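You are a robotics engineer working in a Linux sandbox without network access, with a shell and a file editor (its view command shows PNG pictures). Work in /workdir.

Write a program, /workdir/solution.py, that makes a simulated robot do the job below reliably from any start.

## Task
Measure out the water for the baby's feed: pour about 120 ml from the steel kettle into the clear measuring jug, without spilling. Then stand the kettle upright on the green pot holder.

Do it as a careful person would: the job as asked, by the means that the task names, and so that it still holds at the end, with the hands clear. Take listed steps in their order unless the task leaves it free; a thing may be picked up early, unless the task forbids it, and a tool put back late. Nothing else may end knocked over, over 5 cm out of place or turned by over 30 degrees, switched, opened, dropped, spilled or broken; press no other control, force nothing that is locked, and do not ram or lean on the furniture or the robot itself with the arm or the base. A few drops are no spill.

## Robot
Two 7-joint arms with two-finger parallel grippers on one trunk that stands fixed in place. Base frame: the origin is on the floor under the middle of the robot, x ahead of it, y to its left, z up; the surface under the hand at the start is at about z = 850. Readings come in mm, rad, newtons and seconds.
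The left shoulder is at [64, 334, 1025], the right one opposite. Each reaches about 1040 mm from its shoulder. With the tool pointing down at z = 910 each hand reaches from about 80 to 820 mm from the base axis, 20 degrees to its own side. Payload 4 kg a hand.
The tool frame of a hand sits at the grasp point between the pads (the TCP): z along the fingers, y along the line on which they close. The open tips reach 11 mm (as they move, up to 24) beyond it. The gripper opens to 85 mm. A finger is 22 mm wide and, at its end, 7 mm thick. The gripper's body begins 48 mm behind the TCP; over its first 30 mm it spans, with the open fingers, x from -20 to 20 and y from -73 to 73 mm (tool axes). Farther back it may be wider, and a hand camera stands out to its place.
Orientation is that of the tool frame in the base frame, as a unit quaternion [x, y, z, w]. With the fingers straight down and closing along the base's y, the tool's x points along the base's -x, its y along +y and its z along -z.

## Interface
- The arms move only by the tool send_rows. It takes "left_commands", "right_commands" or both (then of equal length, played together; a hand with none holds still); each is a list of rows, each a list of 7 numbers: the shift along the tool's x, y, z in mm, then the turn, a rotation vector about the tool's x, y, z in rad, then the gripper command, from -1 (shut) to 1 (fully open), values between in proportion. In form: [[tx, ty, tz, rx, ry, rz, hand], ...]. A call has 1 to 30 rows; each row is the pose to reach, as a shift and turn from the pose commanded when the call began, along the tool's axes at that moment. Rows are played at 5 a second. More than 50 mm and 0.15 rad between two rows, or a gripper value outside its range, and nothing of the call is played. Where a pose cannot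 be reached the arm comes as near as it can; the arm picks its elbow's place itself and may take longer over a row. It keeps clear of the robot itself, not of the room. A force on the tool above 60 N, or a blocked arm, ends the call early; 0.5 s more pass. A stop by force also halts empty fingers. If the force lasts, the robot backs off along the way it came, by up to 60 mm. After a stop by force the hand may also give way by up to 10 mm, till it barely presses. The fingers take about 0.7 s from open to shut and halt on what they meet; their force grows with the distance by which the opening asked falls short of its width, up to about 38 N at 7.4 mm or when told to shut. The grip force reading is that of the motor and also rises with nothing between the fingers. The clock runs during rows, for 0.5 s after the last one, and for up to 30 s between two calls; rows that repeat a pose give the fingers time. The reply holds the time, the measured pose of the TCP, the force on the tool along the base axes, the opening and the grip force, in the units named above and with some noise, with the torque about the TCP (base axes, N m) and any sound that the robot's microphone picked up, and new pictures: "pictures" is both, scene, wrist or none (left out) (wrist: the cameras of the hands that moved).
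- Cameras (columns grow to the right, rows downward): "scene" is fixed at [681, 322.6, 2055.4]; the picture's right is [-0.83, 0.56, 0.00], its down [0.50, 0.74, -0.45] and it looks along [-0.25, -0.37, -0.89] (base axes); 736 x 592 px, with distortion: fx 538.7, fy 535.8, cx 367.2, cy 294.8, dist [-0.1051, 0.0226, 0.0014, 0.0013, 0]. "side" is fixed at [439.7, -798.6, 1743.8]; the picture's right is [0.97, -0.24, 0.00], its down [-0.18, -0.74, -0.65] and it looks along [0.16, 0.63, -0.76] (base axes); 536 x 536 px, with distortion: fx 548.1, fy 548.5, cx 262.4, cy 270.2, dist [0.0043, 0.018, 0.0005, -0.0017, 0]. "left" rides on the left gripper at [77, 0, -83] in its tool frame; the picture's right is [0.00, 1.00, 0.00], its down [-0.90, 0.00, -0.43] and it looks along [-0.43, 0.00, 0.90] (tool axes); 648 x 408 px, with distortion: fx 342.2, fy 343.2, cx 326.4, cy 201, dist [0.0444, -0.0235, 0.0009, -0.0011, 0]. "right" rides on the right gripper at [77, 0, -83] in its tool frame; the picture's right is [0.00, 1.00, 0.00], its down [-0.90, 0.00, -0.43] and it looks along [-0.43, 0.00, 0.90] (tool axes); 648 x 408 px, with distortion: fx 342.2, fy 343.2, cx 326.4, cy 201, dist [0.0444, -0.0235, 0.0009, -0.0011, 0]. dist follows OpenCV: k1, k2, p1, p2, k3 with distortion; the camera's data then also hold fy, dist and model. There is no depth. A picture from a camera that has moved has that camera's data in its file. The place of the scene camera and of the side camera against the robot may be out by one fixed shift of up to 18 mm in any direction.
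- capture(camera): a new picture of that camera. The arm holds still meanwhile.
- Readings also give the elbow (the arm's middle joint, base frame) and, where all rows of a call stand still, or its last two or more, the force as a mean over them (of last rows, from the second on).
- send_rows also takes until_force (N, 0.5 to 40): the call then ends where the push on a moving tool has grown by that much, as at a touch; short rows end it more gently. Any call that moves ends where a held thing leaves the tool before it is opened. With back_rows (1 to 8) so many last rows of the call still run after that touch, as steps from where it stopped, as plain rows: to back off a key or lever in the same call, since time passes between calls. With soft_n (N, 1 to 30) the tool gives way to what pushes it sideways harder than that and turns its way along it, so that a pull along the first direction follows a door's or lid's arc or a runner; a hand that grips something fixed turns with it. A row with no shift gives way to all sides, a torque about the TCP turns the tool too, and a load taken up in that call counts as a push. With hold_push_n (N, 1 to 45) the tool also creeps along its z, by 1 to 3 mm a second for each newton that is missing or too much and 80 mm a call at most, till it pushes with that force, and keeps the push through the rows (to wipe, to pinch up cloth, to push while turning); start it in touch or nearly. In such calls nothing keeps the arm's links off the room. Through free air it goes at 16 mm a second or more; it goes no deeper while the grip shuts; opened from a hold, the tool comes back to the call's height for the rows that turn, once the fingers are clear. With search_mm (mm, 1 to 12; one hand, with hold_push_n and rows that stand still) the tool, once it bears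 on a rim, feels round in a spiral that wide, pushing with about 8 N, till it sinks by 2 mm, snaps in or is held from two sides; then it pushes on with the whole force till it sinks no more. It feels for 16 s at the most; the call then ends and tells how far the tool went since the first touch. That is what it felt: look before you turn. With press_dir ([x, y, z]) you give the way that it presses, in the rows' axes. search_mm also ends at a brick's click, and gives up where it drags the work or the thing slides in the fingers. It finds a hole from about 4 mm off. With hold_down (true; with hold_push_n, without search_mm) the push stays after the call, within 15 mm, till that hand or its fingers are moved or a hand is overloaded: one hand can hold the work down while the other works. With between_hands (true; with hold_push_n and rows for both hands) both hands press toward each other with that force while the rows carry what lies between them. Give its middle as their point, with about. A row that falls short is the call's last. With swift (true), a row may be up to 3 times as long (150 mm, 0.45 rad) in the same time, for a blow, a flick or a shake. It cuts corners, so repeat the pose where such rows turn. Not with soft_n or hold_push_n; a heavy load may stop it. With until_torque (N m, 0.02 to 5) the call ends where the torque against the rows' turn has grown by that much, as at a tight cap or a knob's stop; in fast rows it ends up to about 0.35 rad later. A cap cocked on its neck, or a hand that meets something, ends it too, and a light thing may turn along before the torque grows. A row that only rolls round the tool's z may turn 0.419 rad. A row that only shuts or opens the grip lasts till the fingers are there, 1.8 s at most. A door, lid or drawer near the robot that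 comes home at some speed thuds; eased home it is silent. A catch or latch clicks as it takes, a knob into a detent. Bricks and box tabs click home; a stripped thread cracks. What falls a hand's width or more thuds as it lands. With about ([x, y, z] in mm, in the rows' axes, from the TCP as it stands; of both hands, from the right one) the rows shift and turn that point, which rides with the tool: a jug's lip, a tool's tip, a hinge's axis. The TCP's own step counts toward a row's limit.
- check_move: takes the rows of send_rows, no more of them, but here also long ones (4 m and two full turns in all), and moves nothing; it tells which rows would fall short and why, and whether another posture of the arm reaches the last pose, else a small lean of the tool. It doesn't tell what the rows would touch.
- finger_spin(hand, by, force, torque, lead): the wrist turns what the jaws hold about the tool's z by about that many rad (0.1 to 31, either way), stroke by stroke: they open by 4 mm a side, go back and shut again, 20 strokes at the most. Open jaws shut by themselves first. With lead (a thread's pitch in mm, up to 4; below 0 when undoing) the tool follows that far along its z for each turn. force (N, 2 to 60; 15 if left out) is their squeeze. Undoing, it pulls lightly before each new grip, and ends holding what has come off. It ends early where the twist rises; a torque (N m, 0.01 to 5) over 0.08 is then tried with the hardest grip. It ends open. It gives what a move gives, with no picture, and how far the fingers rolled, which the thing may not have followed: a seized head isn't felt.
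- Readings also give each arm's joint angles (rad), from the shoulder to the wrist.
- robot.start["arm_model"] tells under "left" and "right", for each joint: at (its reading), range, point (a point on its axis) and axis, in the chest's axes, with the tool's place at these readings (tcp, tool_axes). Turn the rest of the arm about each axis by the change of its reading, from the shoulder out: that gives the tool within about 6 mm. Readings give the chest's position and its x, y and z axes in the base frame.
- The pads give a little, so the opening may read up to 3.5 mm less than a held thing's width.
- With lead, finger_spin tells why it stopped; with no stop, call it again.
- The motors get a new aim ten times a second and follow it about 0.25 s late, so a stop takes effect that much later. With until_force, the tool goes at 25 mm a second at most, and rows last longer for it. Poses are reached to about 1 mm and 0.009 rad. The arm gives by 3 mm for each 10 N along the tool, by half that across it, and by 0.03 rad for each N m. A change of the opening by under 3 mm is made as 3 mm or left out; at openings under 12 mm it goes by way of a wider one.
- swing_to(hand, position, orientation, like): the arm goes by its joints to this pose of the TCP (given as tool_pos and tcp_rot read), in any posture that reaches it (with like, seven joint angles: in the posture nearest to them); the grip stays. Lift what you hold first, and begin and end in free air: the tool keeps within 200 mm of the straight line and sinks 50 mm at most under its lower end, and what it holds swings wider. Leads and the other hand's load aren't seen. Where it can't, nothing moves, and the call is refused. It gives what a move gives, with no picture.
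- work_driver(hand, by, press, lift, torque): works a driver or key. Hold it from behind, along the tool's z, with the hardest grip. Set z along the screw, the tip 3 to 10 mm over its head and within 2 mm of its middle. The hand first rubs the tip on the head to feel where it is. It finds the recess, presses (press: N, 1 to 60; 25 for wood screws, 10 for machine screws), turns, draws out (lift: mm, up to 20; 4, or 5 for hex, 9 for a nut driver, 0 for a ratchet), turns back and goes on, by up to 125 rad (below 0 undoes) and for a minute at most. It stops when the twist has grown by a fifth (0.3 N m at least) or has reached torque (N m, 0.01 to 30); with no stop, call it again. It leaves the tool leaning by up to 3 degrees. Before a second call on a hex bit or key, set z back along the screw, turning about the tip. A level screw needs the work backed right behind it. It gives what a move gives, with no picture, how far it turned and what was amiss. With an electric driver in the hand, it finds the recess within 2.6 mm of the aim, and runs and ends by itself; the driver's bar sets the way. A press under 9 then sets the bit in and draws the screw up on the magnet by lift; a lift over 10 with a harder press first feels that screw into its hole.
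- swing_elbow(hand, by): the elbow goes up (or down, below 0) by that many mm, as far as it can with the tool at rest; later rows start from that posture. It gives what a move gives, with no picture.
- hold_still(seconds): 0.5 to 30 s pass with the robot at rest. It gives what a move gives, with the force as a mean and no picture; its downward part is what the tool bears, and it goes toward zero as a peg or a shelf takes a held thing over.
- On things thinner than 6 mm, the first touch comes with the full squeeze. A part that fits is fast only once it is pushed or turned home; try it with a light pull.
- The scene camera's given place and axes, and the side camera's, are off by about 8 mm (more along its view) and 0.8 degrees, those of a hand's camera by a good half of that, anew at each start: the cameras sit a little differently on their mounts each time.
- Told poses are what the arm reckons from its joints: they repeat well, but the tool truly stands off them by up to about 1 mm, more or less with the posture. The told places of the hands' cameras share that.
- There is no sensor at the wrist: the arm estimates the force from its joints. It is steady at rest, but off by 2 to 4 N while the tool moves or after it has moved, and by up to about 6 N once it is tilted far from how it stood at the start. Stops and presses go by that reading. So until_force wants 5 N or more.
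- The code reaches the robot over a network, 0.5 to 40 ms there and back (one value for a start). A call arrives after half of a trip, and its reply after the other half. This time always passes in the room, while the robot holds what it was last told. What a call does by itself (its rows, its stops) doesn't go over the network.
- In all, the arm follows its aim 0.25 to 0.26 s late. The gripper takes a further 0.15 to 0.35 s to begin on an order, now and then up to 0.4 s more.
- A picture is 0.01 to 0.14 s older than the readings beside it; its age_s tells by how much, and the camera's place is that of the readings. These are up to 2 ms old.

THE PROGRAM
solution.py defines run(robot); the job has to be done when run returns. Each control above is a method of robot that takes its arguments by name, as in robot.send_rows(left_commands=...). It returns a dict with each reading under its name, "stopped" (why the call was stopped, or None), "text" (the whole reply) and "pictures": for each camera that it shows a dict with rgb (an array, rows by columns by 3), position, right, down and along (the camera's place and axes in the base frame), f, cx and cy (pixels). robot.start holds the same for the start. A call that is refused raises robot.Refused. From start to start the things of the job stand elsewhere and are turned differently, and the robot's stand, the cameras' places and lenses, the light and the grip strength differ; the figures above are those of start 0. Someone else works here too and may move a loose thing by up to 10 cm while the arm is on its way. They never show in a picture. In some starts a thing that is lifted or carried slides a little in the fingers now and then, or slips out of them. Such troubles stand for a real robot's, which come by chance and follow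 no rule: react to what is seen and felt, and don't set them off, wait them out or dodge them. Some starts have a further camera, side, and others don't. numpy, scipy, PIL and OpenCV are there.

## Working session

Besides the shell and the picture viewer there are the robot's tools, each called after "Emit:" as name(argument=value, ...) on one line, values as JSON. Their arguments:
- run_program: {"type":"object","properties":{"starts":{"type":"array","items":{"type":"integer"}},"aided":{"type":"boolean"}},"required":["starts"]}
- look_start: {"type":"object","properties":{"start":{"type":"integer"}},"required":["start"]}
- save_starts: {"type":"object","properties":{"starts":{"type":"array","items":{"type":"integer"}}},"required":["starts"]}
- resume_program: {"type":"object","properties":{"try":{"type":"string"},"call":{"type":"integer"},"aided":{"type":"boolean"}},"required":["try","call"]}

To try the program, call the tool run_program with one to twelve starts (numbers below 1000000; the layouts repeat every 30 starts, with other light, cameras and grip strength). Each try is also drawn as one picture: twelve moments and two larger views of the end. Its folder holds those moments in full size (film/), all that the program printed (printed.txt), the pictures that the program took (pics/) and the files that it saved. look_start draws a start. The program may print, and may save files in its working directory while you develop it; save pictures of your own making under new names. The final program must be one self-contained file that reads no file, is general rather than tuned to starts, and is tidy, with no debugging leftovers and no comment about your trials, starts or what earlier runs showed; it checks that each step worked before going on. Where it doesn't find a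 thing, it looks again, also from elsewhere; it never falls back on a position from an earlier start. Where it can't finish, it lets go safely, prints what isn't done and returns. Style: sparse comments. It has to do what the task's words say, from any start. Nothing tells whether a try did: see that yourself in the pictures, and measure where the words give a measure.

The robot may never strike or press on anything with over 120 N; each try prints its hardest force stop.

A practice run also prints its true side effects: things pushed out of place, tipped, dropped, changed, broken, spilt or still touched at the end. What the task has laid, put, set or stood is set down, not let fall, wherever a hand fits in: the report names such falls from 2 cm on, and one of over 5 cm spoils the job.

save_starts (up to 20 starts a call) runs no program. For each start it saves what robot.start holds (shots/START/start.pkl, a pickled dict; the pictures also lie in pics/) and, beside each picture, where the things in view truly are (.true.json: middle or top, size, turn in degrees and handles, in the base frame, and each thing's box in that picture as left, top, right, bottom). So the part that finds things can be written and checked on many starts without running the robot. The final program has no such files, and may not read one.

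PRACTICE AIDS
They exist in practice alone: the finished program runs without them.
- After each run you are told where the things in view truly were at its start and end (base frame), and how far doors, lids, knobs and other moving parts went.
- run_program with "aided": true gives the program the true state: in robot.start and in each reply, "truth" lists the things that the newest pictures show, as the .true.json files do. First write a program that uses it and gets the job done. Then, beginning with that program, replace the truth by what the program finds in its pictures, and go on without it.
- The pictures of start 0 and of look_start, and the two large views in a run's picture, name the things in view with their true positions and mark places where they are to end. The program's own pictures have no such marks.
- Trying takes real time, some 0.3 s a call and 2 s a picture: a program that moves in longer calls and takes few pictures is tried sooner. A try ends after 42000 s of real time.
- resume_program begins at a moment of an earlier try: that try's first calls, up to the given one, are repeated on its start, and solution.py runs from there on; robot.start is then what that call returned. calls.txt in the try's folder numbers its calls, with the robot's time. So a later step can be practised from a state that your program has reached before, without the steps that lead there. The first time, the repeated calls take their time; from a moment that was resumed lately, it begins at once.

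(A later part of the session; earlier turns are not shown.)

```bash
cd /workdir; cat src/f_plan.py
```

```text
# ---------------------------------------------------------------- planning

LIP = np.array([-78, 0, 178.0])
KETTLE_CENTRE = np.array([10, 0, 70.0])
KETTLE_WEIGHT = 12.0
GRIP_POINT = np.array([126, 0, 105.0])
KETTLE_BALLS = np.array([[(r - 14) * np.cos(a), (r - 14) * np.sin(a), z, 14] for a in np.arange(12) * 30 * DEG
                         for r, z in ((82, 14), (77, 50), (70, 90), (63, 130), (57, 178))]
                        + [[-68, 0, 170, 10], [100, 0, 172, 22], [122, 0, 130, 18], [110, 0, 40, 18]])
WEDGED, FLAT = 22 * DEG, 5 * DEG
CARRY_HEIGHT = 180.0
HOLDER_HEIGHT = 12.0
MAX_TILT = 90 * DEG
YAWS = np.arange(24) * 15 * DEG
PITCHES = np.array([12, 22, 32]) * DEG
HAND_CHANGE, HOPELESS = 3, 50

Leg = namedtuple("Leg", "cost choice trail")
Hold = namedtuple("Hold", "hand side pitch roll slip", defaults=(WEDGED, (np.zeros(3), np.eye(3))))

# What a hand's camera has to show and should also show, as circles (radius, height), and from where.
Sight = namedtuple("Sight", "needed wanted distances elevations")
CLOSE_UP = {"kettle": Sight([(90, 10), (80, 185)], [], (470, 560), (65, 55, 75, 45)),
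            "jug": Sight([(60, 0), (80, 145)], [], (430, 520), (60, 50, 70, 40)),
            "holder": Sight([(130, 10)], [], (400, 500), (65, 55, 45))}
POURING = Sight([(58, 0), (60, 145)], [(45, 240), (25, 280)], (330, 380, 440), (36, 30, 42, 48))
LANDING = Sight([(110, 10)], [(50, 230)], (520, 600), (50, 42, 58, 34))


def handle_grip(hold):
    """The tool in the kettle's frame: one finger through the handle, the jaws rolled so that they wedge on it."""
    along = np.array([0, hold.side * np.cos(hold.pitch), -np.sin(hold.pitch)])
    square = np.column_stack([np.cross(hold.side * X, along), hold.side * X, along])
    return compose(hold.slip, (GRIP_POINT, rot_y(FLAT) @ square @ rot_z(hold.side * (hold.roll - FLAT))))


def pinch_grip(lean):
    """The jaws across the handle, from above or behind: enough to slide the kettle, not to lift it."""
    along, across = np.array([np.sin(lean), 0, -np.cos(lean)]), -np.sign(lean) * Y
    point = np.array([85, 0, 176.0] if lean > -50 * DEG else [122, 0, 120.0])
    return point, np.column_stack([np.cross(across, along), across, along])


def pour_pose(jug, yaw, extra, tilt):
    """The kettle with its lip over the jug, as low as its belly allows."""
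    top = CARRY_HEIGHT + LIP[2]
    back = np.interp(tilt / DEG, (0, 25, 60), (50, 28, 20))
    height = np.interp(tilt / DEG, (12, 25, 35, 45, 55, 70), (top, 290, 240, 210, 190, 178))
    frame = rot_z(yaw) @ rot_y(-tilt)
    return standing(jug, min(height + extra, top))[0] + back * heading(yaw) - frame @ LIP, frame


def backed(pose, distance):
    return shifted(pose, -distance * pose[1][..., 2])


def approach(kettle, grip, peek=0.0):
    """The tool's way to this grip; with peek = 1 it begins with the kettle in the middle of the camera's view."""
    before = backed(grip, 75)
    clear = shifted(before, 165 * Z) if abs(grip[1][1, 2]) > 0.5 else backed(grip, 150)
    centred = np.array([35, 0, 160]) - grip[1] @ (CAMERA_MOUNT[0] + 265 * CAMERA_MOUNT[1][:, 2])
    return [compose(kettle, step) for step in (shifted(clear, peek * (centred - clear[0])), before, grip)]


def way_out(tool, depth=75):
    before = backed(tool, depth)
    return [before, shifted(before, max(COUNTER + 290 - before[0][2], 0) * Z)]


def penalty(value, good, bad):
    lack = np.maximum((good - value) / (good - bad), 0)
    return np.where(lack > 1, HOPELESS + lack, lack ** 2)


def strain(hand, trail, grip):
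    """The cost of the load on the shoulder, which gives way at about 34 N m."""
    load = (placed(inverse(grip), KETTLE_CENTRE[None])[0], KETTLE_WEIGHT) if grip else ()
    return 2 * penalty(-shoulder_torque(hand, trail, *load).max(-1), -28, -32.5)


def cheapest(options, count=None):
    return sorted((o for o in options if o.cost < HOPELESS), key=lambda o: o.cost)[:count]


class Sweep:
    """The space that an arm and its load take up at these joint angles (t, 7)."""

    def __init__(self, hand, trail, grip=None):
        balls, self.loaded = [arm_balls(hand, trail)], grip is not None
        if self.loaded:
            kettle = compose(forward(hand, trail)[0], inverse(grip))
            balls.append(placed(kettle, KETTLE_BALLS[::2, :3] * [0.5, 0.5, 0.7] + 25 * Z))
        self.tree = cKDTree(np.concatenate(balls, 1).reshape(-1, 3))

    def gap(self, centres, radii):
        return (self.tree.query(centres, distance_upper_bound=200)[0] - 55 - radii).min(-1)


class Lookouts:
    """The postures from which a hand's camera has this sight of a thing, at its first distance and elevation if it can."""

    def __init__(self, room, hand, name, sight, place=None):
        foot = standing(room.places[name] if place is None else place)[0]
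        circles = np.concatenate([r * heading(YAWS[::3]) + h * Z + foot for r, h in sight.needed + sight.wanted])
        needed = 8 * len(sight.needed)
        distance, elevation, azimuth, roll, rise = np.array(list(product(
            sight.distances, np.array(sight.elevations) * DEG, YAWS, YAWS[::3], (0.5, 0.25) if sight.wanted else (0.5,)))).T
        eyes = foot + distance[:, None] * (rot_z(azimuth) @ rot_y(-elevation))[..., 0]
        rays = circles - eyes[:, None]
        dips = -np.arcsin(unit(rays)[..., 2])
        axes = rot_z(azimuth) @ rot_y(-np.pi / 2 - dips.max(1) + rise * np.ptp(dips, axis=1)) @ rot_z(roll + np.pi / 2)
        x, y, z = np.moveaxis(rays @ axes, -1, 0)
        hidden = (np.abs(x) > 0.88 * z) | (np.abs(y) > 0.55 * z) | (y > 0.12 * z) & (np.abs(x) > 0.33 * z)
        tools = compose((eyes, axes), inverse(CAMERA_MOUNT))
        lines = eyes[:, None] + np.linspace(0.1, 0.75, 8)[:, None] * (foot - eyes)[:, None]
        cost = (3 * penalty(room.clearance(lines, 0, (name, "counter")), 50, -10) + penalty(-tools[1][:, 2, 2], 0.3, 0.1)
                + 4 * np.abs(elevation - elevation[0]) + (distance - distance[0]) / 150
                + 8 * hidden[:, :needed].mean(1) + hidden[:, needed:].sum(1) / 6)
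        q = postures(hand, tools, (0, 25))
        cost = cost[:, None] + penalty(slack(q), 0.4, 0.1)
        index, q, cost = np.nonzero(cost < 8)[0], q[cost < 8], cost[cost < 8]
        balls = arm_balls(hand, q)
        cost += 3 * penalty(room.clearance(balls, ARM_RADII), 80, 30) + strain(hand, q[:, None], None) / 2
        ranked = np.argsort(cost)
        best = np.concatenate([ranked[azimuth[index[ranked]] == yaw][:20] for yaw in YAWS])
        best = best[cost[best] < HOPELESS]
        self.cost, self.joints, self.azimuth = cost[best], q[best], azimuth[index[best]]
        self.balls, self.lines = balls[best], lines[index[best]]

    def beside(self, other, front=None):
        """Those that keep clear of the other arm, as legs; front is the best side to look from."""
        cost = self.cost + 3 * penalty(other.gap(self.balls, ARM_RADII), 70, 25) + 3 * penalty(other.gap(self.lines, 0), 30, -20)
        if front is not None:
            cost = cost + penalty(np.cos(self.azimuth - front), 0.9, -0.6) * 3
        return cheapest(Leg(c, None, joints[None]) for c, joints in zip(cost, self.joints))


def plan_rows(room, hand, options, grip=None, loaded=slice(None), spare=40):
    """Legs for options (cost, choice, poses): the postures in which the arm can follow these poses by rows."""
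    options = [o for o in options if o[0] < HOPELESS]
    paths = [path_through([poses[0], *poses], 40, 0.15) for _, _, poses in options]
    if not paths:
        return []
    seeds = postures(hand, tuple(np.array([path[i][0] for path in paths]) for i in (0, 1)))
    index, which = np.nonzero(slack(seeds) > 0.05)
    if not len(index):
        return []
    trail, miss = predict(hand, seeds[index, which], [paths[i] for i in index])
    balls = arm_balls(hand, trail)
    stride = np.abs(np.diff(trail, axis=1)).max((1, 2))
    cost = (2 * penalty(room.clearance(balls, ARM_RADII, ("kettle",)).min(1), spare, -5)
            + 2 * penalty(slack(trail).min(1), 0.4, 0.04) + penalty(-miss, -2, -8) + penalty(-stride, -0.15, -0.4)
            + penalty(np.abs(trail[..., 5]).min(1), 0.7, 0) + penalty(balls[..., -5, 2].min(1), 1250, 900)
            + np.maximum(strain(hand, trail, None), strain(hand, trail[:, loaded], grip)))
    return cheapest(Leg(c + options[i][0], options[i][1], t) for c, i, t in zip(cost, index, trail))


def plan_swing(room, hand, start, legs, grip=None, detours=0, other=None):
    """The best (cost, leg, joints on the way) from the joints start to the beginning of one of the legs.

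    With a grip, the kettle in the hand stays upright at carrying height.
    """
    if not legs:
        return HOPELESS, None, None
    legs = legs * (detours + 1)
    goals = np.array([leg.trail[0] for leg in legs])
    bows = np.random.default_rng(len(legs)).normal(0, 0.45, goals.shape)
    bows[:len(legs) // (detours + 1)] = 0
    t = np.linspace(0, 1, 25)[:, None]
    trail = start + t * (goals - start)[:, None] + np.sin(np.pi * t) * bows[:, None]
    for _ in range(10 if grip else 0):
        foot, frame = compose(forward(hand, trail)[0], inverse(grip))
        error = np.concatenate([(COUNTER + CARRY_HEIGHT - foot) * Z, np.cross(frame[..., 2], Z)], -1)
        trail[:, 1:-1] += least_change(hand, trail, error, slice(2, 5))[:, 1:-1]
    tool, balls = forward(hand, trail)[0], arm_balls(hand, trail)
    ignore = ("kettle",) if grip or other and other.loaded else ()
    gap = np.minimum(room.clearance(balls, ARM_RADII, ignore), other.gap(balls, ARM_RADII) if other else np.inf)
    strides = np.abs(np.diff(trail, axis=1)).max(2)
    cost = 0.2 * strides.sum(1) + penalty(slack(trail[:, 2:]).min(1), 0.1, 0.02) + np.array([g.cost for g in legs])
    if grip:
        kettle = compose(tool, inverse(grip))
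        balls, radii = placed(kettle, KETTLE_BALLS[:, :3]), KETTLE_BALLS[:, 3]
        gap = np.minimum(gap, room.clearance(balls, radii, ignore) + 25)
        gap = np.minimum(gap, other.gap(balls, radii) if other else np.inf)
        cost += penalty(-strides.max(1), -0.2, -0.45) + penalty(kettle[1][:, 1:-1, 2, 2].min(1), 0.9995, 0.998)
    else:
        cost += penalty(-tool[1][:, 2:, 2, 2].max(1), 0.1, -0.1)
    least = np.minimum(np.minimum(gap[:, 0], gap[:, -1]) - 3, 25)
    cost += 10 * (np.maximum(1 - gap / 80, 0) ** 2).mean(1) + HOPELESS * (gap.min(1) < least)
    cost += strain(hand, trail[:, 2:], grip) / 2
    return cost.min(), legs[cost.argmin()], trail[cost.argmin()]


def kettle_gap(room, poses, ignore):
    balls = placed(path_through(poses, 40, 0.15), KETTLE_BALLS[:, :3])
    return room.clearance(balls, KETTLE_BALLS[:, 3], ignore).min()


def pour_options(room):
    """For each way that the kettle may face: (cost, (yaw, extra height), the kettle's poses as it tips)."""
    options = []
    for yaw in YAWS:
        heights = []
        for extra in (0, 25, 50, 75):
            poses = [pour_pose(room.places["jug"], yaw, extra, tilt) for tilt in np.linspace(0, MAX_TILT, 10)]
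            heights.append((2 * penalty(kettle_gap(room, poses, ("kettle",)), 24, 10) + extra / 80, (yaw, extra), poses))
        options.append(min(heights, key=lambda o: o[0]))
    return options


def pour_legs(room, hold, options, lookouts):
    """Legs that tip the kettle over the jug and leave the other hand a view of it."""
    grips = [handle_grip(hold._replace(roll=roll))
             for roll in np.interp(np.linspace(0, MAX_TILT, 10) / DEG, (35, 55), (hold.roll, FLAT))]
    legs = []
    for leg in plan_rows(room, hold.hand, [(cost, choice, [compose(p, g) for p, g in zip(poses, grips)])
                                           for cost, choice, poses in options], grips[0], spare=60)[:30]:
        watch = lookouts.beside(Sweep(hold.hand, leg.trail[::3], grips[0]), leg.choice[0] + np.pi)
        legs.append(leg._replace(cost=leg.cost + (watch[0].cost / 2 if watch else HOPELESS)))
    return cheapest(legs)


def take_legs(room, hold, places, peeks=(1, 0.5, 0)):
    """Legs that take hold of the kettle at one of these places and lift it."""
    grip = handle_grip(hold)
    return plan_rows(room, hold.hand, [
        (3 * hold.pitch + 1 - peek, place,
         [*approach(standing(place), grip, peek), compose(standing(place, CARRY_HEIGHT), grip)])
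        for place, peek in product(places, peeks)], grip, slice(-1, None))


def landing_legs(room, hold, spots, height):
    """Legs that set the kettle down at one of the spots (cost, place) and take the hand away."""
    grip, options = handle_grip(hold), []
    for cost, place in spots:
        above, down = standing(place, CARRY_HEIGHT), standing(place, height)
        gap = kettle_gap(room, [above, down], ("kettle", "holder", "counter"))
        tools = [compose(above, grip), compose(down, grip)]
        options.append((cost + penalty(gap, 20, -15), place, tools + way_out(tools[1])))
    return plan_rows(room, hold.hand, options, grip, slice(1))


def holder_legs(room, hold):
    spots = [(0, (*room.places["holder"][:2], yaw)) for yaw in YAWS]
    return landing_legs(room, hold, spots, HOLDER_HEIGHT)


def errands(room, pouring):
    """Each hold that can go on with the job, with the cost of that, its pouring legs and its landing legs."""
    options = pour_options(room) if pouring else None
    for hand in SHOULDER:
        lookouts = Lookouts(room, OTHER[hand], "jug", POURING) if pouring else None
        for hold in (Hold(hand, side, pitch) for side, pitch in product((1, -1), PITCHES)):
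            landings = holder_legs(room, hold)[:40]
            pours = pour_legs(room, hold, options, lookouts) if pouring else []
            cost = landings[0].cost if landings else HOPELESS
            if pouring:
                cost = min(cost, HAND_CHANGE) + (pours[0].cost if pours else HOPELESS)
            if cost < HOPELESS:
                yield hold, cost, pours, landings


def plan_grasp(room, pouring):
    """Legs that take the kettle where it stands, with the hold as their choice and what follows counted in."""
    legs = []
    for hold, _, pours, landings in errands(room, pouring):
        grip = handle_grip(hold)
        for take in take_legs(room, hold, [room.places["kettle"]])[:8]:
            cost, leg, _ = plan_swing(room, hold.hand, take.trail[-1], pours or landings, grip)
            if pours and leg:
                cost += min(plan_swing(room, hold.hand, leg.trail[0], landings, grip)[0], HAND_CHANGE + 1)
            legs.append(Leg(take.cost + cost, hold, take.trail))
    return cheapest(legs)


def free_for_kettle(room, places):
    """The cost of standing the kettle at each of these places (n, 3)."""
    gap = room.clearance(placed(standing(places), KETTLE_BALLS[:, :3]), KETTLE_BALLS[:, 3], ("kettle", "counter"))
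    return penalty(gap, 50, 12) + penalty(lookup(room.footing, places), 140, 85)


def ease(room, hold, places):
    """A quick estimate of the cost of holding the kettle at each of these places."""
    grip = handle_grip(hold)
    q = postures(hold.hand, compose(standing(places), grip), (-30, 30))
    gap = room.clearance(arm_balls(hold.hand, q), ARM_RADII, ("kettle",))
    return (2 * penalty(slack(q), 0.5, 0.1) + 2 * penalty(gap, 40, 0) + strain(hold.hand, q[:, :, None], grip)).min(1)


def handy_spots(room, places, costs, pouring):
    """Those places, as (cost, place), from which some hand can take the kettle and go on with the job."""
    costs = costs + free_for_kettle(room, places)
    places, costs, best = places[costs < HOPELESS], costs[costs < HOPELESS], {}
    for hold, later, _, _ in errands(room, pouring):
        if hold.pitch == PITCHES[1] and len(places):
            estimate = costs + ease(room, hold, places)
            known = {tuple(places[i]): costs[i] for i in np.argsort(estimate)[:120] if estimate[i] < HOPELESS}
            for leg in take_legs(room, hold, known, (0.5,)):
                best[leg.choice] = min(best.get(leg.choice, HOPELESS), known[leg.choice] + leg.cost + later)
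    return sorted((cost, place) for place, cost in best.items())


def staging_legs(room, hold, pouring):
    """Legs that stand the kettle on the bare counter, where it can be taken up again for what is left to do."""
    points = GRID[::6, ::6][room.footing[::6, ::6] > 85]
    points = points[np.all([np.linalg.norm(points - s, axis=1) < 920 for s in SHOULDER.values()], 0)]
    places = np.array([(x, y, yaw) for x, y, _ in points for yaw in YAWS]).reshape(-1, 3)
    places = places[free_for_kettle(room, places) < HOPELESS]
    costs = ease(room, hold, places)
    any_spots = [(costs[i], places[i]) for i in np.argsort(costs)[:100]]
    return (landing_legs(room, hold, handy_spots(room, places, costs, pouring)[:100], 0)
            or landing_legs(room, hold, any_spots, 0))


def slide(start, goal):
    """The kettle's poses as it slides and turns from one place to another."""
    change = np.subtract(goal, start)
    return [standing(start + t * change) for t in np.linspace(0, 1, 2 + int(abs(change[2]) / 0.3))]


def plan_tow(room, pouring):
    """Legs that slide the kettle to where it can be lifted, with (hand, grip, place) as their choice."""
    start = room.places["kettle"]
    shifts = [distance * heading(bearing(-start) + aside * DEG) for distance, aside in
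              [(0, 0), *product((70, 140, 210), (-70, -35, 0, 35, 70))]]
    places = np.array([start + shift + turn * DEG * Z for shift in shifts for turn in range(-120, 121, 20)])
    gap = min(kettle_gap(room, slide(start, start), ("kettle", "counter")), 20)
    costs = [penalty(kettle_gap(room, slide(start, place), ("kettle", "counter")) - gap, 0, -8)
             + np.linalg.norm((place - start) / [250, 250, 3]) for place in places]
    spots = [(cost, place, slide(start, place)) for cost, place in handy_spots(room, places, np.array(costs), pouring)]
    legs = []
    for hand, lean, peek in product(SHOULDER, np.array([45, 25, -10, -35, -65]) * DEG, (1, 0)):
        grip = pinch_grip(lean)
        legs += plan_rows(room, hand, [
            (cost + 1 - peek, (hand, grip, place),
             approach(poses[0], grip, peek) + [compose(p, grip) for p in poses[1:]] + way_out(compose(poses[-1], grip)))
            for cost, place, poses in spots[:80]])
    return cheapest(legs)
```

```bash
cd /workdir; cat src/h_job.py
```

```text
# ---------------------------------------------------------------- the job

REST = {hand: np.array([0.85 * np.sign(SHOULDER[hand][1]), -0.2, 0, 1.7, 0, 1.1, 0]) * JOINT_SIGN[hand]
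        for hand in SHOULDER}
THREADING, PINCHING = 58.0, 80.0
SIP_BACK = 7 * DEG
ATTEMPTS = 8


class Arms:
    """Moves the arms through the room, and keeps track of the things and of how the kettle is held."""

    def __init__(self, robot):
        self.body, self.room = Body(robot), Room()
        self.hold, self.held_gap = None, 0.0

    def grip(self, hand):
        return handle_grip(self.hold) if self.hold and self.hold.hand == hand else None

    def sweep(self, hand, trail=()):
        return Sweep(hand, np.array([self.body.joints(hand), *trail]), self.grip(hand))

    def route(self, hand, legs):
        """The best (leg, joints on the way) to the beginning of one of these legs, or None."""
        for detours in (4, 12, 30):
            cost, leg, trail = plan_swing(self.room, hand, self.body.joints(hand), legs[:40], self.grip(hand),
                                          detours, self.sweep(OTHER[hand]))
            if cost < HOPELESS:
                return leg, trail

    def travel(self, hand, legs):
        """Swings the arm to the beginning of one of these legs and returns that leg, or None if there is no way."""
        fault = None
        for _ in range(3):
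            route = self.route(hand, legs)
            if not route:
                break
            leg, trail = route
            fault = self.body.swing(hand, trail, 0.45 if self.grip(hand) else 0.9)
            if not fault:
                return leg
            if self.hold:
                self.feel()
            legs = [other for other in legs if other is not leg] or legs
        if fault:
            raise Trouble(f"the {hand} arm did not get there ({fault})")

    def rest(self, *hands):
        for hand in sorted(hands, key=lambda hand: -abs(self.body.tool(hand)[0][1])):
            if not self.grip(hand) and np.abs(self.body.joints(hand) - REST[hand]).max() > 0.2:
                self.travel(hand, [Leg(0, None, REST[hand][None])])

    def withdraw(self, hand):
        """Lets go, and takes the hand back and up."""
        body = self.body
        depth = 75 * (body.opening[hand] < OPEN)
        if body.opening[hand] == SHUT:
            body.grip(hand, THREADING)
        body.move(hand, *way_out(body.aim[hand], depth), step=15)
        body.grip(hand, OPEN, 1)

    def spot(self, name, views):
        """The thing's place in these views: near where it was, or else anywhere."""
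        near = [(self.room.places[name], 150)] if name in self.room.places else []
        for (around, radius), view in product(near + [(350 * X, 1300)], views):
            place, match = find(view, name, around, radius, allowed=lambda places: self.room.may_stand(name, places))
            if match > GOOD_MATCH[name]:
                return place

    def overview(self):
        """Maps the room by the fixed cameras; a known place gives way only to a clearly different one."""
        room, views = self.room, self.body.fixed_views()
        for name in ("holder", "kettle", "jug"):
            place = self.spot(name, views)
            if place is not None and (name not in room.places or apart(place, room.places[name]) > 25):
                room.put(name, place)
            if name != "holder":
                room.survey(views)
        return views

    def locate(self, name, camera, around=None, radius=150, least=None, height=0.0):
        """Looks until the thing stands still; returns the last view, or None if it does not show."""
        last = self.room.places[name] if around is None else around
        for _ in range(6):
            view = self.body.view(camera)
            place, match = find(view, name, last, radius, height)
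            if match < (least or GOOD_MATCH[name]):
                return None
            self.room.put(name, place)
            if apart(place, last) < 6:
                return view
            last = place
            self.body.wait(1)

    def look_at(self, name, place):
        """Takes the camera of a free hand over this place, and returns that hand."""
        choices = []
        for hand, other in OTHER.items():
            if not self.grip(hand):
                beside = self.sweep(other) if self.grip(other) else Sweep(other, REST[other][None])
                legs = Lookouts(self.room, hand, name, CLOSE_UP[name], place).beside(beside)
                if legs:
                    choices.append((legs[0].cost + apart(self.body.tool(hand)[0], place) / 1000, hand, legs))
        for _, hand, legs in sorted(choices):
            self.rest(OTHER[hand])
            if self.travel(hand, legs):
                return hand

    def leads(self, name):
        """Places to look for a thing at: its last one, what the fixed cameras show, then all over the counter."""
        if name in self.room.places:
            yield self.room.places[name]
        self.rest(*SHOULDER)
        place = self.spot(name, self.body.fixed_views())
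        if place is not None:
            yield place
        points = GRID[::6, ::6][self.room.footing[::6, ::6] > 60] * [1, 1, 0]
        yield from peaks(points, -apart(points, 500 * X), 280, 12)

    def search(self, name, height=0.0):
        """Places the thing from close by, and returns the hand whose camera is on it."""
        for lead in self.leads(name):
            for _ in range(3):
                hand = self.look_at(name, lead)
                if not hand or not self.locate(name, hand, lead, 260, height=height):
                    break
                if apart(self.room.places[name], lead) < 70:
                    return hand
                lead = self.room.places[name]
        raise Trouble(f"the {name} cannot be found")

    def marks(self, name, views, radius=130):
        """The thing's place in each of these views, or None."""
        fits = [find(view, name, self.room.places[name], radius) for view in views]
        return [place if match > GOOD_MATCH[name] else None for place, match in fits]

    def orient(self):
        """Finds the things, first from afar and then from close by, and aligns the fixed cameras by them."""
        body, room = self.body, self.room
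        if not room.layers:
            self.overview()
        self.rest(*SHOULDER)
        earlier = self.overview()
        for name in ("holder", "jug", "kettle"):
            self.search(name)
        self.rest(*SHOULDER)
        for camera, views in zip(body.fixed, zip(earlier, body.fixed_views())):
            sightings = []
            for name, place in room.places.items():
                then, now = self.marks(name, views, 80)
                if then is not None and now is not None and apart(then, now) < 8:
                    sightings.append(standing([now, place], MIDDLE[name])[0])
            body.correction[camera] += fixed_correction(views[1], sightings)
        self.overview()

    def kettle(self):
        return compose(self.body.aim[self.hold.hand], inverse(handle_grip(self.hold)))

    def tilt(self):
        return np.arctan2(*self.kettle()[1][2, ::2])

    def release(self):
        self.room.put("kettle", place_of(self.kettle()))
        self.hold = None

    def feel(self):
        """The opening of the jaws tells how far they are rolled against the handle, and whether it is still there."""
        gap = self.body.gap(self.hold.hand)
        if gap < 15:
            self.release()
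            raise Trouble("the kettle has slipped out of the hand")
        if abs(gap - self.held_gap) > 0.35:
            self.hold = self.hold._replace(roll=np.interp(gap, (21.2, 21.6, 27.4, 40), (5, 8, 22, 42)) * DEG)
            self.held_gap = gap

    def refit(self, *views):
        """Looks how the kettle sits in the jaws, and allows for it if it has slid."""
        self.feel()
        expected = self.kettle()
        seen, match = track([*views, *self.body.fixed_views()], expected)
        probes = np.array([LIP, (0, 0, 0), GRIP_POINT])
        if match > 0.42 and np.linalg.norm(placed(seen, probes) - placed(expected, probes), axis=1).max() > 7:
            self.hold = self.hold._replace(slip=compose(compose(inverse(seen), expected), self.hold.slip))

    def loose(self):
        _, across, along = handle_grip(self.hold)[0] - GRIP_POINT
        return -self.hold.side * across > 15 or abs(along) > 32

    def carry(self, *kettle_poses, step=15, **options):
        self.body.move(self.hold.hand, *[compose(pose, handle_grip(self.hold)) for pose in kettle_poses],
                       step=step, **options)
        self.feel()


class Job(Arms):
    def __init__(self, robot):
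        super().__init__(robot)
        self.ml, self.poured, self.regrips = 0.0, False, 0

    def reach(self, hand, grip, opening, widths):
        """Shuts the jaws at this grip; False if the kettle has been moved meanwhile."""
        body, room = self.body, self.room
        planned = room.places["kettle"]
        seen = self.locate("kettle", hand)
        marks, place = self.marks("kettle", body.fixed_views()), room.places["kettle"]
        if not seen and not any(mark is not None and apart(mark, place) < 15 for mark in marks):
            raise Trouble("the kettle is not where it was")
        if apart(place, planned) > 25 or abs(wrap(place[2] - planned[2])) > 12 * DEG:
            self.search("kettle")
            return False
        _, before, at = approach(standing(place), grip)
        body.move(hand, before, step=20)
        body.wait(1)
        shifts = [apart(then, now) for then, now in zip(marks, self.marks("kettle", body.fixed_views()))
                  if then is not None and now is not None]
        if min(shifts, default=0) > 9:
            self.withdraw(hand)
            self.search("kettle")
            return False
        body.grip(hand, opening)
        body.move(hand, at, step=10, until_force=15)
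        body.grip(hand, SHUT, 7)
        if not widths[0] < body.gap(hand) < widths[1]:
            raise Trouble("the jaws have missed the handle")
        return True

    def go_to_kettle(self, legs):
        for hand in dict.fromkeys(leg.choice[0] for leg in legs):
            self.rest(OTHER[hand])
            leg = self.travel(hand, [leg for leg in legs if leg.choice[0] == hand][:12])
            if leg:
                return leg.choice

    def tow_kettle(self):
        choice = self.go_to_kettle(plan_tow(self.room, not self.poured))
        if not choice:
            raise Trouble("no hand can take the kettle where it stands")
        hand, grip, place = choice
        if self.reach(hand, grip, PINCHING, (25, 50)):
            start = self.room.places["kettle"]
            goal = np.r_[place[:2], start[2] + wrap(place[2] - start[2])]
            self.body.move(hand, *[compose(pose, grip) for pose in slide(start, goal)[1:]], step=10, turn=0.06)
            self.room.put("kettle", goal)
            self.body.grip(hand, PINCHING)
            self.withdraw(hand)
            self.search("kettle")

    def take_kettle(self):
        hold = self.go_to_kettle(plan_grasp(self.room, not self.poured))
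        if not hold:
            self.tow_kettle()
        elif self.reach(hold.hand, handle_grip(hold), THREADING, (19, 35)):
            self.hold, self.held_gap, place = hold, 0.0, self.room.places["kettle"]
            self.room.remove("kettle")
            self.carry(standing(place, 25), step=4)
            self.body.wait(1)
            self.feel()
            self.carry(standing(place, CARRY_HEIGHT))
            self.refit()

    def tip(self, way, tilt, turn):
        tilts = np.linspace(self.tilt(), tilt, 2 + int(abs(tilt - self.tilt()) / 0.1))[1:]
        self.carry(*[pour_pose(self.room.places["jug"], *way, t) for t in tilts], step=12, turn=turn)

    def watch(self, gauge, eye):
        view = self.body.view(eye)
        if not gauge.jug_in_place(view):
            raise Trouble("the jug has been moved")
        return view

    def seek_flow(self, way, gauge, eye):
        """Tips the kettle step by step until the first drops show in the jug."""
        self.tip(way, 0, 0.03)
        self.tip(way, 20 * DEG, 0.04)
        view = self.watch(gauge, eye)
        grain = gauge.speckle(view)
        for _ in range(60):
            if gauge.speckle(view) > 1.7 * grain or self.tilt() > MAX_TILT:
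                break
            self.refit(view)
            self.tip(way, self.tilt() + (4 if self.tilt() < 52 * DEG else 2.5) * DEG, 0.02)
            view = self.watch(gauge, eye)

    def sip(self, way, gauge, eye):
        """Pours in short portions and reads the level after each. A third of a portion still follows with the next."""
        tilt = self.tilt()
        for _ in range(30):
            self.tip(way, tilt - SIP_BACK, 0.05)
            self.body.wait(1.5)
            view = self.watch(gauge, eye)
            portion = max(gauge.read(view) - self.ml, 0)
            self.ml += portion
            if self.ml > TARGET_ML - 6 or tilt > MAX_TILT + 5 * DEG:
                return
            self.refit(view)
            wanted = min(0.8 * (TARGET_ML - self.ml), 38)
            tilt = min(tilt, self.tilt() + SIP_BACK) + (wanted - portion / 3) / 15 * DEG
            self.tip(way, tilt, 0.03)
            self.body.wait(2.5)

    def pour(self):
        body, room, hand = self.body, self.room, self.hold.hand
        eye, planned = OTHER[hand], room.places["jug"]
        self.rest(eye)
        lookouts = Lookouts(room, eye, "jug", POURING)
        leg = self.travel(hand, pour_legs(room, self.hold, pour_options(room), lookouts))
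        if not leg or not self.travel(eye, lookouts.beside(self.sweep(hand, leg.trail), leg.choice[0] + np.pi)):
            return self.put_aside()
        body.wait(1)
        view = self.locate("jug", eye)
        if not view:
            self.search("jug")
        if not view or apart(room.places["jug"], planned) > 20:
            return None
        self.refit(view)
        if self.wants_regrip():
            return None
        gauge = Gauge(view, room.places["jug"], self.ml)
        try:
            self.seek_flow(leg.choice, gauge, eye)
            self.sip(leg.choice, gauge, eye)
            self.poured = True
        finally:
            self.tip_back(leg.choice)
        self.ml = max(self.ml, gauge.read(self.watch(gauge, eye)))

    def tip_back(self, way):
        for _ in range(10):
            if self.hold and self.tilt() > 3 * DEG:
                self.tip(way, max(self.tilt() - 15 * DEG, 0), 0.05)

    def holder_moved(self, cameras):
        before = self.room.places["holder"]
        any(self.locate("holder", camera) for camera in cameras)
        return apart(self.room.places["holder"], before) > 20

    def land(self, place, height, eyes=()):
        """Lowers the kettle until what is under it takes its weight, and lets go."""
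        body, hand = self.body, self.hold.hand
        for above in (height + 50, height + 25):
            self.refit(*map(body.view, eyes))
            self.carry(standing(place, above))
        if height and self.holder_moved([*eyes, *body.fixed]):
            return self.carry(standing(place, CARRY_HEIGHT))
        weight = body.weigh(hand)
        for _ in range(4):
            left = self.kettle()[0][2] - COUNTER - height + 25
            touched = body.try_move(hand, shifted(body.aim[hand], -left * Z), step=2, until_force=7)
            self.feel()
            if not touched or weight - body.weigh(hand) > 5:
                break
        if not touched:
            raise Trouble("the kettle has found nothing to stand on")
        self.release()
        self.withdraw(hand)
        self.rest(*eyes)
        self.locate("holder", self.search("kettle", height), least=0.28 if height else None)

    def put_aside(self):
        """Stands the kettle on the counter, to take it up again in another way."""
        self.rest(*SHOULDER)
        leg = self.travel(self.hold.hand, staging_legs(self.room, self.hold, not self.poured))
        if not leg:
            raise Trouble("there is no place to stand the kettle")
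        self.land(leg.choice, 0)

    def put_on_holder(self):
        room, hand = self.room, self.hold.hand
        eye = OTHER[hand]
        self.rest(eye)
        self.refit()
        leg = self.travel(hand, holder_legs(room, self.hold))
        if not leg:
            return self.put_aside()
        eyes = [eye] if self.travel(eye, Lookouts(room, eye, "holder", LANDING).beside(self.sweep(hand, leg.trail))) else []
        self.body.wait(1)
        if not self.holder_moved([*eyes, *self.body.fixed]):
            self.land((*room.places["holder"][:2], leg.choice[2]), HOLDER_HEIGHT, eyes)

    def wants_regrip(self):
        return self.regrips < 2 and self.loose()

    def settled(self):
        places = self.room.places
        return self.poured and not self.hold and apart(places["kettle"], places["holder"]) < 35

    def back_off(self):
        """Gets both hands into free air, the kettle upright."""
        self.body.wait(1)
        if self.hold:
            self.feel()
            self.carry(standing(place_of(self.kettle()), CARRY_HEIGHT))
        for hand in SHOULDER:
            if not self.grip(hand):
                self.withdraw(hand)

    def work(self):
        if not self.hold:
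            self.orient()
        for _ in range(16):
            if self.settled():
                return self.rest(*SHOULDER)
            if not self.hold:
                self.take_kettle()
            elif self.poured:
                self.put_on_holder()
            elif self.wants_regrip():
                self.regrips += 1
                self.put_aside()
            else:
                self.pour()
        raise Trouble("the job does not get on")

    def give_up(self):
        self.back_off()
        if self.hold:
            self.put_aside()
        self.rest(*SHOULDER)


def succeeds(*steps):
    try:
        for step in steps:
            step()
    except Trouble as trouble:
        print(f"Trouble: {trouble}.")
        return False
    return True


def run(robot):
    job = Job(robot)
    done = succeeds(job.work) or any(succeeds(job.back_off, job.work) for _ in range(ATTEMPTS))
    if not done:
        any(succeeds(job.give_up) for _ in range(3))
        print("Not done: the kettle does not stand on the pot holder.")
    print(f"{'Poured' if abs(job.ml - TARGET_ML) < 15 else 'Not done as asked: poured'} about {job.ml:.0f} ml.")
```

```bash
cd /workdir; cat src/c_find.py src/d_level.py; cat dev/aid.py
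```

```text
def hand_correction(picture, tool):
    """A hand camera's true offset, along its own axes, from where the open fingers show."""
    view = View(picture)
    finger = np.concatenate([polyline(corners, pieces, 5) for corners, pieces in (
        ([(11, 44.5, 8.7), (11, 44.5, -26.5)], 3), ([(11, 49.5, -26.5), (11, 49.5, -3)], 2),
        ([(11, 49.5, -3), (11, 49.5, 8.7), (11, 42.6, 8.7), (-10.5, 42.6, 8.7), (-10.5, 42.6, -13)], 1),
        ([(11, 44.5, -26.5), (11, 49.5, -26.5)], 1))])
    strokes = placed(tool, np.concatenate([finger, (finger * [1, -1, 1])[:, ::-1]]))
    always_light = np.arange(20) % 10 < 5

    def score(offsets, blur=0.8):
        step = view.contrast(strokes - (offsets @ view.axes.T)[:, None, None], blur)[0]
        return np.where(always_light, step, np.abs(step)).mean(-1)

    offsets = np.array(list(product(np.arange(-14.0, 15), np.arange(-14.0, 15), np.arange(-20.0, 21, 2))))
    best = offsets[np.argsort(-score(offsets, 1.5))[:8]]
    offset, match = max((climb(score, o, np.array([0.5, 0.5, 1]), 4) for o in best), key=lambda fit: fit[1])
    return np.r_[offset * (match > 0.45), 0, 0, 0]


def fixed_correction(view, sightings):
    """A fixed camera's true offset and turn, from pairs of points: as it sees them, and as a hand's camera does."""
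    rows, wanted = [np.diag([1 / 10] * 3 + [1 / 0.01] * 3)], [np.zeros(6)]
    for pair in sightings:
        seen, point = (np.array(pair) - view.eye) @ view.axes
        across = (np.eye(3) - np.outer(unit(seen), unit(seen))) / 2.5
        rows.append(across @ np.hstack([np.eye(3), np.cross(np.eye(3), point).T]))
        wanted.append(across @ point)
    return np.linalg.lstsq(np.vstack(rows), np.concatenate(wanted), rcond=None)[0]


# ---------------------------------------------------------------- finding the things

class Outline:
    """How a thing shows, in its own frame: z up from the middle of its foot, x towards its handle.

    Each line is (strokes, weight of a step, weight of a ridge, the side from which it can be seen).
    The flanks are those of a cone through two circles (radius, height).
    """

    def __init__(self, lines, cone, strong, image="light", grain=0.0):
        self.strokes = np.concatenate([line[0] for line in lines])
        self.step, self.ridge, side = (np.concatenate([[line[i]] * len(line[0]) for line in lines]) for i in (1, 2, 3))
        self.middles = self.strokes.mean(1)
        self.normals = np.where((side == "wall")[:, None], unit(self.middles * [1, 1, 0]) + 0.15 * Z, Z)
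        self.cone, self.strong, self.image, self.grain = cone, strong, image, grain

    def flanks(self, eye):
        (r0, z0), (r1, z1) = self.cone
        radius = r0 + (r1 - r0) * (eye[:, 2] - z0) / (z1 - z0)
        half = np.arccos(np.clip(radius / np.linalg.norm(eye[:, :2], axis=1), -1, 1))
        out = heading(bearing(eye)[:, None] + half[:, None] * [1, -1])[:, :, None, None]
        t = np.stack([spaced(3), spaced(3)[:, ::-1]])
        return ((r0 + t * (r1 - r0)) * out + (z0 + t * (z1 - z0)) * Z).reshape(len(eye), 6, 3, 3)

    def match(self, view, poses, blur):
        """How well the picture agrees with the thing at each of these poses, at most 1."""
        eye = ((view.eye - poses[0])[:, None] @ poses[1])[:, 0]
        facing = np.clip(8 * (unit(eye[:, None] - self.middles) * self.normals).sum(-1), 0, 1)
        strokes = placed(poses, self.strokes.reshape(-1, 3)).reshape(len(eye), -1, 3, 3)
        step, ridge, seen = view.contrast(strokes, blur, self.strong, self.image)
        weights = self.step + self.ridge
        total = (facing * (self.step * step + self.ridge * ridge)).sum(1)
        possible = (facing * weights * (0.4 + 0.6 * seen)).sum(1)
        if self.cone:
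            strokes = placed(poses, self.flanks(eye).reshape(len(eye), -1, 3)).reshape(len(eye), -1, 3, 3)
            step, _, seen = view.contrast(strokes, blur, self.strong, self.image)
            total += np.maximum(step, -0.5 * step).sum(1)
            possible += (0.4 + 0.6 * seen).sum(1)
        return total / np.maximum(possible, 0.4 * weights.sum())


JUG_FLOOR = 4.5
GOOD_MATCH = {"kettle": 0.38, "jug": 0.4, "holder": 0.45}
MIDDLE = {"kettle": 150, "jug": 80, "holder": 8}
OUTLINES = {
    "kettle": Outline([
        (arc(47, 185, 29, 331, 12), 0, 1.5, "top"),
        (polyline([(41.5, -22.5, 185), (37.5, -8, 185), (37.5, 8, 185), (41.5, 22.5, 185)]), 0, 1.5, "top"),
        (polyline([(-57, 27, 178), (-82, 0, 178), (-57, -27, 178)]), 0, 1, "top"),
        (polyline([(-13, 21, 185), (-13, -21, 185), (-32, -21, 185), (-32, 21, 185), (-13, 21, 185)]), 0.5, 0, "top"),
        (arc(85.5, 12, 14, 346, 12), 1, 0, "wall"),
        (arc(58.5, 163.5, 337, 207, 4), 1, 0, "wall"), (arc(58.5, 163.5, 153, 23, 4), 1, 0, "wall"),
        (polyline([(84, -18.5, 14), (61, -21, 163)], 3), 1, 0, "wall"),
        (polyline([(61, 21, 163), (84, 18.5, 14)], 3), 1, 0, "wall")], ((84, 15), (60, 160)), 0.3),
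    "jug": Outline([
        (arc(59, 145, 0, 140, 6), 0, 1, "top"), (arc(59, 145, 220, 360, 6), 0, 1, "top"),
        (arc(59, 145, 140, 220, 6, 11.5), 0, 1, "top"),
        (arc(48.5, 5.5, 0, 360, 10), 0.7, 0, "top"), (arc(45.5, JUG_FLOOR, 0, 360, 10), 0, 0.5, "top"),
        (polyline([(62, -12, 137), (90, -12, 135)]), 1, 0, "top"),
        (polyline([(90, 12, 135), (62, 12, 137)]), 1, 0, "top")], ((47, 10), (57, 135)), 0.05),
    "holder": Outline([
        (polyline([(-70, -91, 8), (70, -91, 8)], 4) @ rot_z(turn).T, 1, 0, "top")
        for turn in np.arange(4) * np.pi / 2], None, 0.08, "green", 14)}


def peaks(points, scores, spacing, count):
    points, found = points[np.argsort(-scores)[:40 * count]], []
    while len(points) and len(found) < count:
        found.append(points[0])
        points = points[apart(points, points[0]) > spacing]
    return np.array(found)


def find(view, name, around, radius, height=0.0, allowed=None):
    """The best place (x, y, yaw) for the thing within this radius, and its match."""
    outline = OUTLINES[name]
    pixel = np.linalg.norm(view.eye - standing(around, 100)[0]) / view.focal[0]
    step = max(1.7 * pixel, outline.grain, 2)
    coarse = round(0.62 * step / pixel, 1)

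    def score(places, blur):
        return np.concatenate([outline.match(view, standing(places[i:i + 1500], height), blur)
                               for i in range(0, len(places), 1500)])

    span = np.arange(-radius, radius + 1, step)
    offsets = plane(span, span).reshape(-1, 3) * [1, 1, 0]
    places = around + offsets[np.linalg.norm(offsets, axis=1) <= radius]
    places = places[np.any([view.covers(view.project(standing(places, h)[0])) for h in (0, 90, 180)], 0)]
    if allowed:
        places = places[allowed(places)]
    if not len(places):
        return np.asarray(around, float), 0.0
    scores = np.max([score(places + turn * Z, coarse) for turn in ((0, 0.5, 1) if outline.grain else (0,))], 0)
    nudges = np.array(list(product((-0.6 * step, 0, 0.6 * step), (-0.6 * step, 0, 0.6 * step), np.arange(48) * 7.5 * DEG)))
    places = (peaks(places, scores, 3 * step, 40)[:, None] + nudges).reshape(-1, 3)
    fits, steps = [], np.array([step / 3, step / 3, 0.04])
    for place in peaks(places, score(places, coarse), 2 * step, 5):
        for blur in (coarse, 0.9):
            turned = place + np.arange(0, 2 * np.pi, 0.06)[:, None] * Z
            place, match = climb(lambda p: score(p, blur), turned[score(turned, blur).argmax()], steps, 4)
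        fits.append((place, match))
    return max(fits, key=lambda fit: fit[1])


def track(views, expected):
    """The pose of the held kettle, which may have slid and turned in the jaws, and its best match in a view."""
    spread, random = np.r_[5, 9, 11, np.array([6, 7, 7]) * DEG], np.random.default_rng(0)
    pixels = [np.linalg.norm(view.eye - placed(expected, KETTLE_CENTRE[None])[0]) / view.focal[0] for view in views]

    def poses(changes):
        turn = Rotation.from_rotvec(changes[:, 3:] * spread[3:]).as_matrix()
        return compose(expected, (GRIP_POINT + changes[:, :3] * spread[:3] - turn @ GRIP_POINT, turn))

    def matches(changes, blur):
        return np.array([OUTLINES["kettle"].match(view, poses(changes), round(max(blur / pixel, 1), 1))
                         for view, pixel in zip(views, pixels)])

    def score(changes, blur):
        return matches(changes, blur).sum(0) - 0.004 * (changes ** 2).sum(1)

    fits = []
    for width in (0.3, 0.7, 1.1, 1.4):
        changes = random.normal(0, width, (2500, 6))
        for blur in (4, 3, 3, 2.5, 2, 2, 1.5, 1.5, 1, 1, 1, 1):
            best = changes[np.argsort(-score(changes, blur))[:30]]
            changes = np.concatenate([best, random.multivariate_normal(best[:10].mean(0), 1.3 * np.cov(best.T), 500)])
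        fits.append(best[0])
    change = fits[score(np.array(fits), 1).argmax()][None]
    return tuple(part[0] for part in poses(change)), matches(change, 1).max()


ML_PER_MM = 7.3


class Gauge:
    """Reads the water in the jug from a camera at rest: what is added shows as a band on the near wall."""

    def __init__(self, before, jug, ml):
        floor = standing(jug, JUG_FLOOR)[0]
        self.before, self.pose, self.ml = before, standing(jug[None]), ml
        self.depths = np.arange(-12, 50, 0.25)
        depth = self.depths[:, None, None] + ml / ML_PER_MM
        around = heading(bearing(before.eye - floor) + np.linspace(-45, 45, 41) * DEG)
        self.wall = before.project(floor + (46.5 + 0.07 * depth) * around + depth * Z)
        self.floor = before.project(floor + np.sqrt(np.arange(3000) / 2)[:, None] * heading(2.4 * np.arange(3000)))

    def jug_in_place(self, view):
        then, now = (OUTLINES["jug"].match(v, self.pose, 1.2)[0] for v in (self.before, view))
        return now > 0.3 * then

    def speckle(self, view):
        """How much the jug's floor has changed in fine detail, as it does with the first drops."""
        change = view.light - self.before.light
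        fine = cv2.GaussianBlur(change, (0, 0), 0.7) - cv2.GaussianBlur(change, (0, 0), 3)
        return np.percentile(np.abs(view.sample(fine, self.floor)), 97)

    def read(self, view):
        change = ndimage.gaussian_filter1d(np.median(view.sample(view.light - self.before.light, self.wall), 1), 1.5)
        change -= np.median(change[self.depths > 32])
        peak = np.abs(change * (np.abs(self.depths + 1) < 5)).argmax()
        change *= np.sign(change[peak])
        if change[peak] < 0.09:
            return self.ml
        dry = peak + (change[peak:] < 0.03).argmax()
        slope, index = np.gradient(change), np.arange(len(change))
        top = np.where((index > max(peak, dry - 12)) & (index <= dry + 2), slope, 1).argmin()
        return self.ml + ML_PER_MM * (self.depths[top] - self.depths[slope[:peak].argmax()])


import pickle, traceback, time, sys, functools
np.set_printoptions(precision=1, suppress=True, linewidth=170)
LOG=[]; TRUTH={}; CLOCK=[0]; STACK=[]; JOB=[]
def say(*a): print('%.1f'%CLOCK[0],'#%d'%(len(LOG)-1),*a)
class Spy:
    def __init__(s,r):
        s.r=r; s.start=r.start; s.Refused=r.Refused; s.note('start',r.start)
    def note(s,n,r):
        CLOCK[0]=r.get('clock',CLOCK[0])
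        for t in r.get('truth',[]):
            o=TRUTH.get(t['name'])
            if o and 'foot_top_z' in t and o['foot_top_z'][0]<864 and t['foot_top_z'][0]<864 and np.hypot(*np.subtract(t['centre'],o['centre'])[:2])>8: say('MOVED',t['name'],o['centre'],o['yaw'],t['centre'],t['yaw'],n)
            TRUTH[t['name']]=t
        c=dict(r)
        if 'pictures' in r and n!='start':
            c['pictures']={k:{**p,'rgb':cv2.imencode(*(('.png',np.asarray(p['rgb'])) if k in OTHER else ('.jpg',np.asarray(p['rgb']),[1,93])))[1].tobytes()} for k,p in r['pictures'].items()}
        if JOB: c['job']=dict(hold=tuple(JOB[0].hold) if JOB[0].hold else None,aim=dict(JOB[0].body.aim),places=dict(JOB[0].room.places),corr={k:v.copy() for k,v in JOB[0].body.correction.items()})
        if r.get('stopped'): say('STOP',n,r['stopped'][:150])
        LOG.append(['/'.join(STACK),n,c,dict(TRUTH)]); return r
    def __getattr__(s,n):
        def call(**k):
            try: return s.note(n,getattr(s.r,n)(**k))
            except s.r.Refused as e: say('REFUSED',n,str(e)[:200]); raise
        return call
def AID(name):
    n,d={'kettle':('electric kettle',27.5),'jug':('measuring jug',14.5),'holder':('pot holder',0)}[name]
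    t=TRUTH.get(n)
    if t: a=t['yaw']*DEG; return np.r_[np.array(t['centre'][:2])-(d*heading(a)[:2] if d else 9.5*heading(a+np.pi/2)[:2]),a]
def show_place(name,p):
    t=AID(name); o='%s %s %.0f'%(name,np.round(p[:2]),wrap(p[2])/DEG)
    if t is not None: d=p-t; d[2]=(wrap(4*d[2])/4 if name=='holder' else wrap(d[2]))/DEG; o+=' err %s'%d.round()
    return o
from scipy.optimize import least_squares
def true_pose(T):
    k=T['electric kettle']; A=[(27.5,0,96.5),(123.2,0,105)]; B=[k['centre'],k['handles'][0]]
    for n,p in(('kettle switch',(106.5,.3,188.3)),('kettle lid',(.2,.3,185.3))):
        if n in T: A.append(p); B.append(T[n]['centre'])
    A,B=np.array(A,float),np.array(B,float)
    def f(x):
        R=Rotation.from_euler('ZYX',x[3:]).as_matrix()
        return np.r_[(x[:3]+A@R.T-B).ravel(),(np.arccos(R[2,2])/DEG-k['tilt'])*.7,wrap(x[3]-k['yaw']*DEG)/DEG*.7*np.cos(x[4]),x[5]*2]
    x=least_squares(f,np.r_[B[0],k['yaw']*DEG,-k['tilt']*DEG,0.01]).x
    return x[:3],Rotation.from_euler('ZYX',x[3:]).as_matrix()
def state(e,t):
    d=compose(inverse(e),t); P=np.array([LIP,[0,0,0],GRIP_POINT]); w=(placed(t,P)-placed(e,P))@rot_z(place_of(e)[2])
    return ('rot %s lip %s foot %s'%((Rotation.from_matrix(d[1]).as_rotvec()/DEG).round().astype(int),*w[:2].round().astype(int))).replace('  ',' ')
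def hook(owner,name,after=None,loud=False):
    f=owner[name] if isinstance(owner,dict) else getattr(owner,name)
    def g(*a,**k):
        STACK.append(name); t=time.process_time()
        if loud: say('>',name,*[x for x in a if isinstance(x,(str,int,float))])
        try: r=f(*a,**k)
        finally: STACK.pop()
        if after:
            try: after(r,time.process_time()-t,*a,**k)
            except Exception as e: say('hook',name,repr(e))
        return r
    if isinstance(owner,dict): owner[name]=g
    else: setattr(owner,name,g)
def _track(r,dt,views,expected):
    j=JOB[0]; T={}
    for x in LOG[-len(views):]: T.update({t['name']:t for t in x[2].get('truth',[])})
    o='  track %.2f tilt %.1f gap %.1f seen %s'%(r[1],j.tilt()/DEG,j.body.gap(j.hold.hand),state(expected,r[0]))
    if 'electric kettle' in T: o+=' | true '+state(expected,true_pose(T))
    say(o,'grip',(handle_grip(j.hold)[0]-GRIP_POINT).round(),'%.1fs'%dt)
G=globals()
hook(G,'track',_track)
hook(G,'find',lambda r,dt,v,name,*a,**k:say('  find',STACK[-1],v.rgb.shape[1],'%.2f'%r[1],show_place(name,r[0]),'%.1fs'%dt))
hook(G,'fixed_correction',lambda r,dt,v,s:say('  correction',len(s),r[:3],r[3:]/DEG))
for n in 'plan_grasp plan_tow staging_legs'.split(): hook(G,n,lambda r,dt,*a,n=n:say(' ',n,len(r),'%.1f %.1fs'%(r[0].cost if r else 99,dt)))
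for n in 'orient take_kettle tow_kettle pour put_aside put_on_holder land back_off give_up search seek_flow sip reach'.split(): hook(Job,n,loud=True)
for n in 'overview locate marks spot refit watch rest withdraw holder_moved'.split(): hook(Job,n)
hook(Job,'travel',lambda r,dt,j,h,legs:say('  travel',STACK[-1] if STACK else '',h,len(legs),r and ('%.1f'%r.cost,r.choice[:3] if isinstance(r.choice,Hold) else None if r.choice is None else [np.round(x,2).tolist() for x in r.choice if not isinstance(x,str) and not(isinstance(x,tuple) and len(x)==2)]),'%.1fs'%dt))
hook(Body,'swing',lambda r,dt,b,h,*a:r and say('  SWING',h,r))
hook(Body,'weigh',lambda r,dt,b,h:say('  weigh %.1f foot %.0f'%(r,JOB[0].kettle()[0][2]-COUNTER)))
hook(Body,'grip',lambda r,dt,b,h,o,*a:o==SHUT and say('  shut',b.gap(h),b.readings[h+'_grip_force']))
hook(Gauge,'read',lambda r,dt,*a:say('  READ %.0f ml at %.1f'%(r,JOB[0].tilt()/DEG if JOB[0].hold else 0)))
hook(Gauge,'speckle',lambda r,dt,*a:say('  speckle %.3f'%r))
hook(Job,'__init__',lambda r,dt,j,*a:JOB.append(j))
_run=run
def run(robot):
    try: _run(Spy(robot))
    except Exception: traceback.print_exc(file=sys.stdout)
    say('calls',len(LOG),'cpu %.0f'%time.process_time())
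    pickle.dump(LOG,open('log.pkl','wb'))
```

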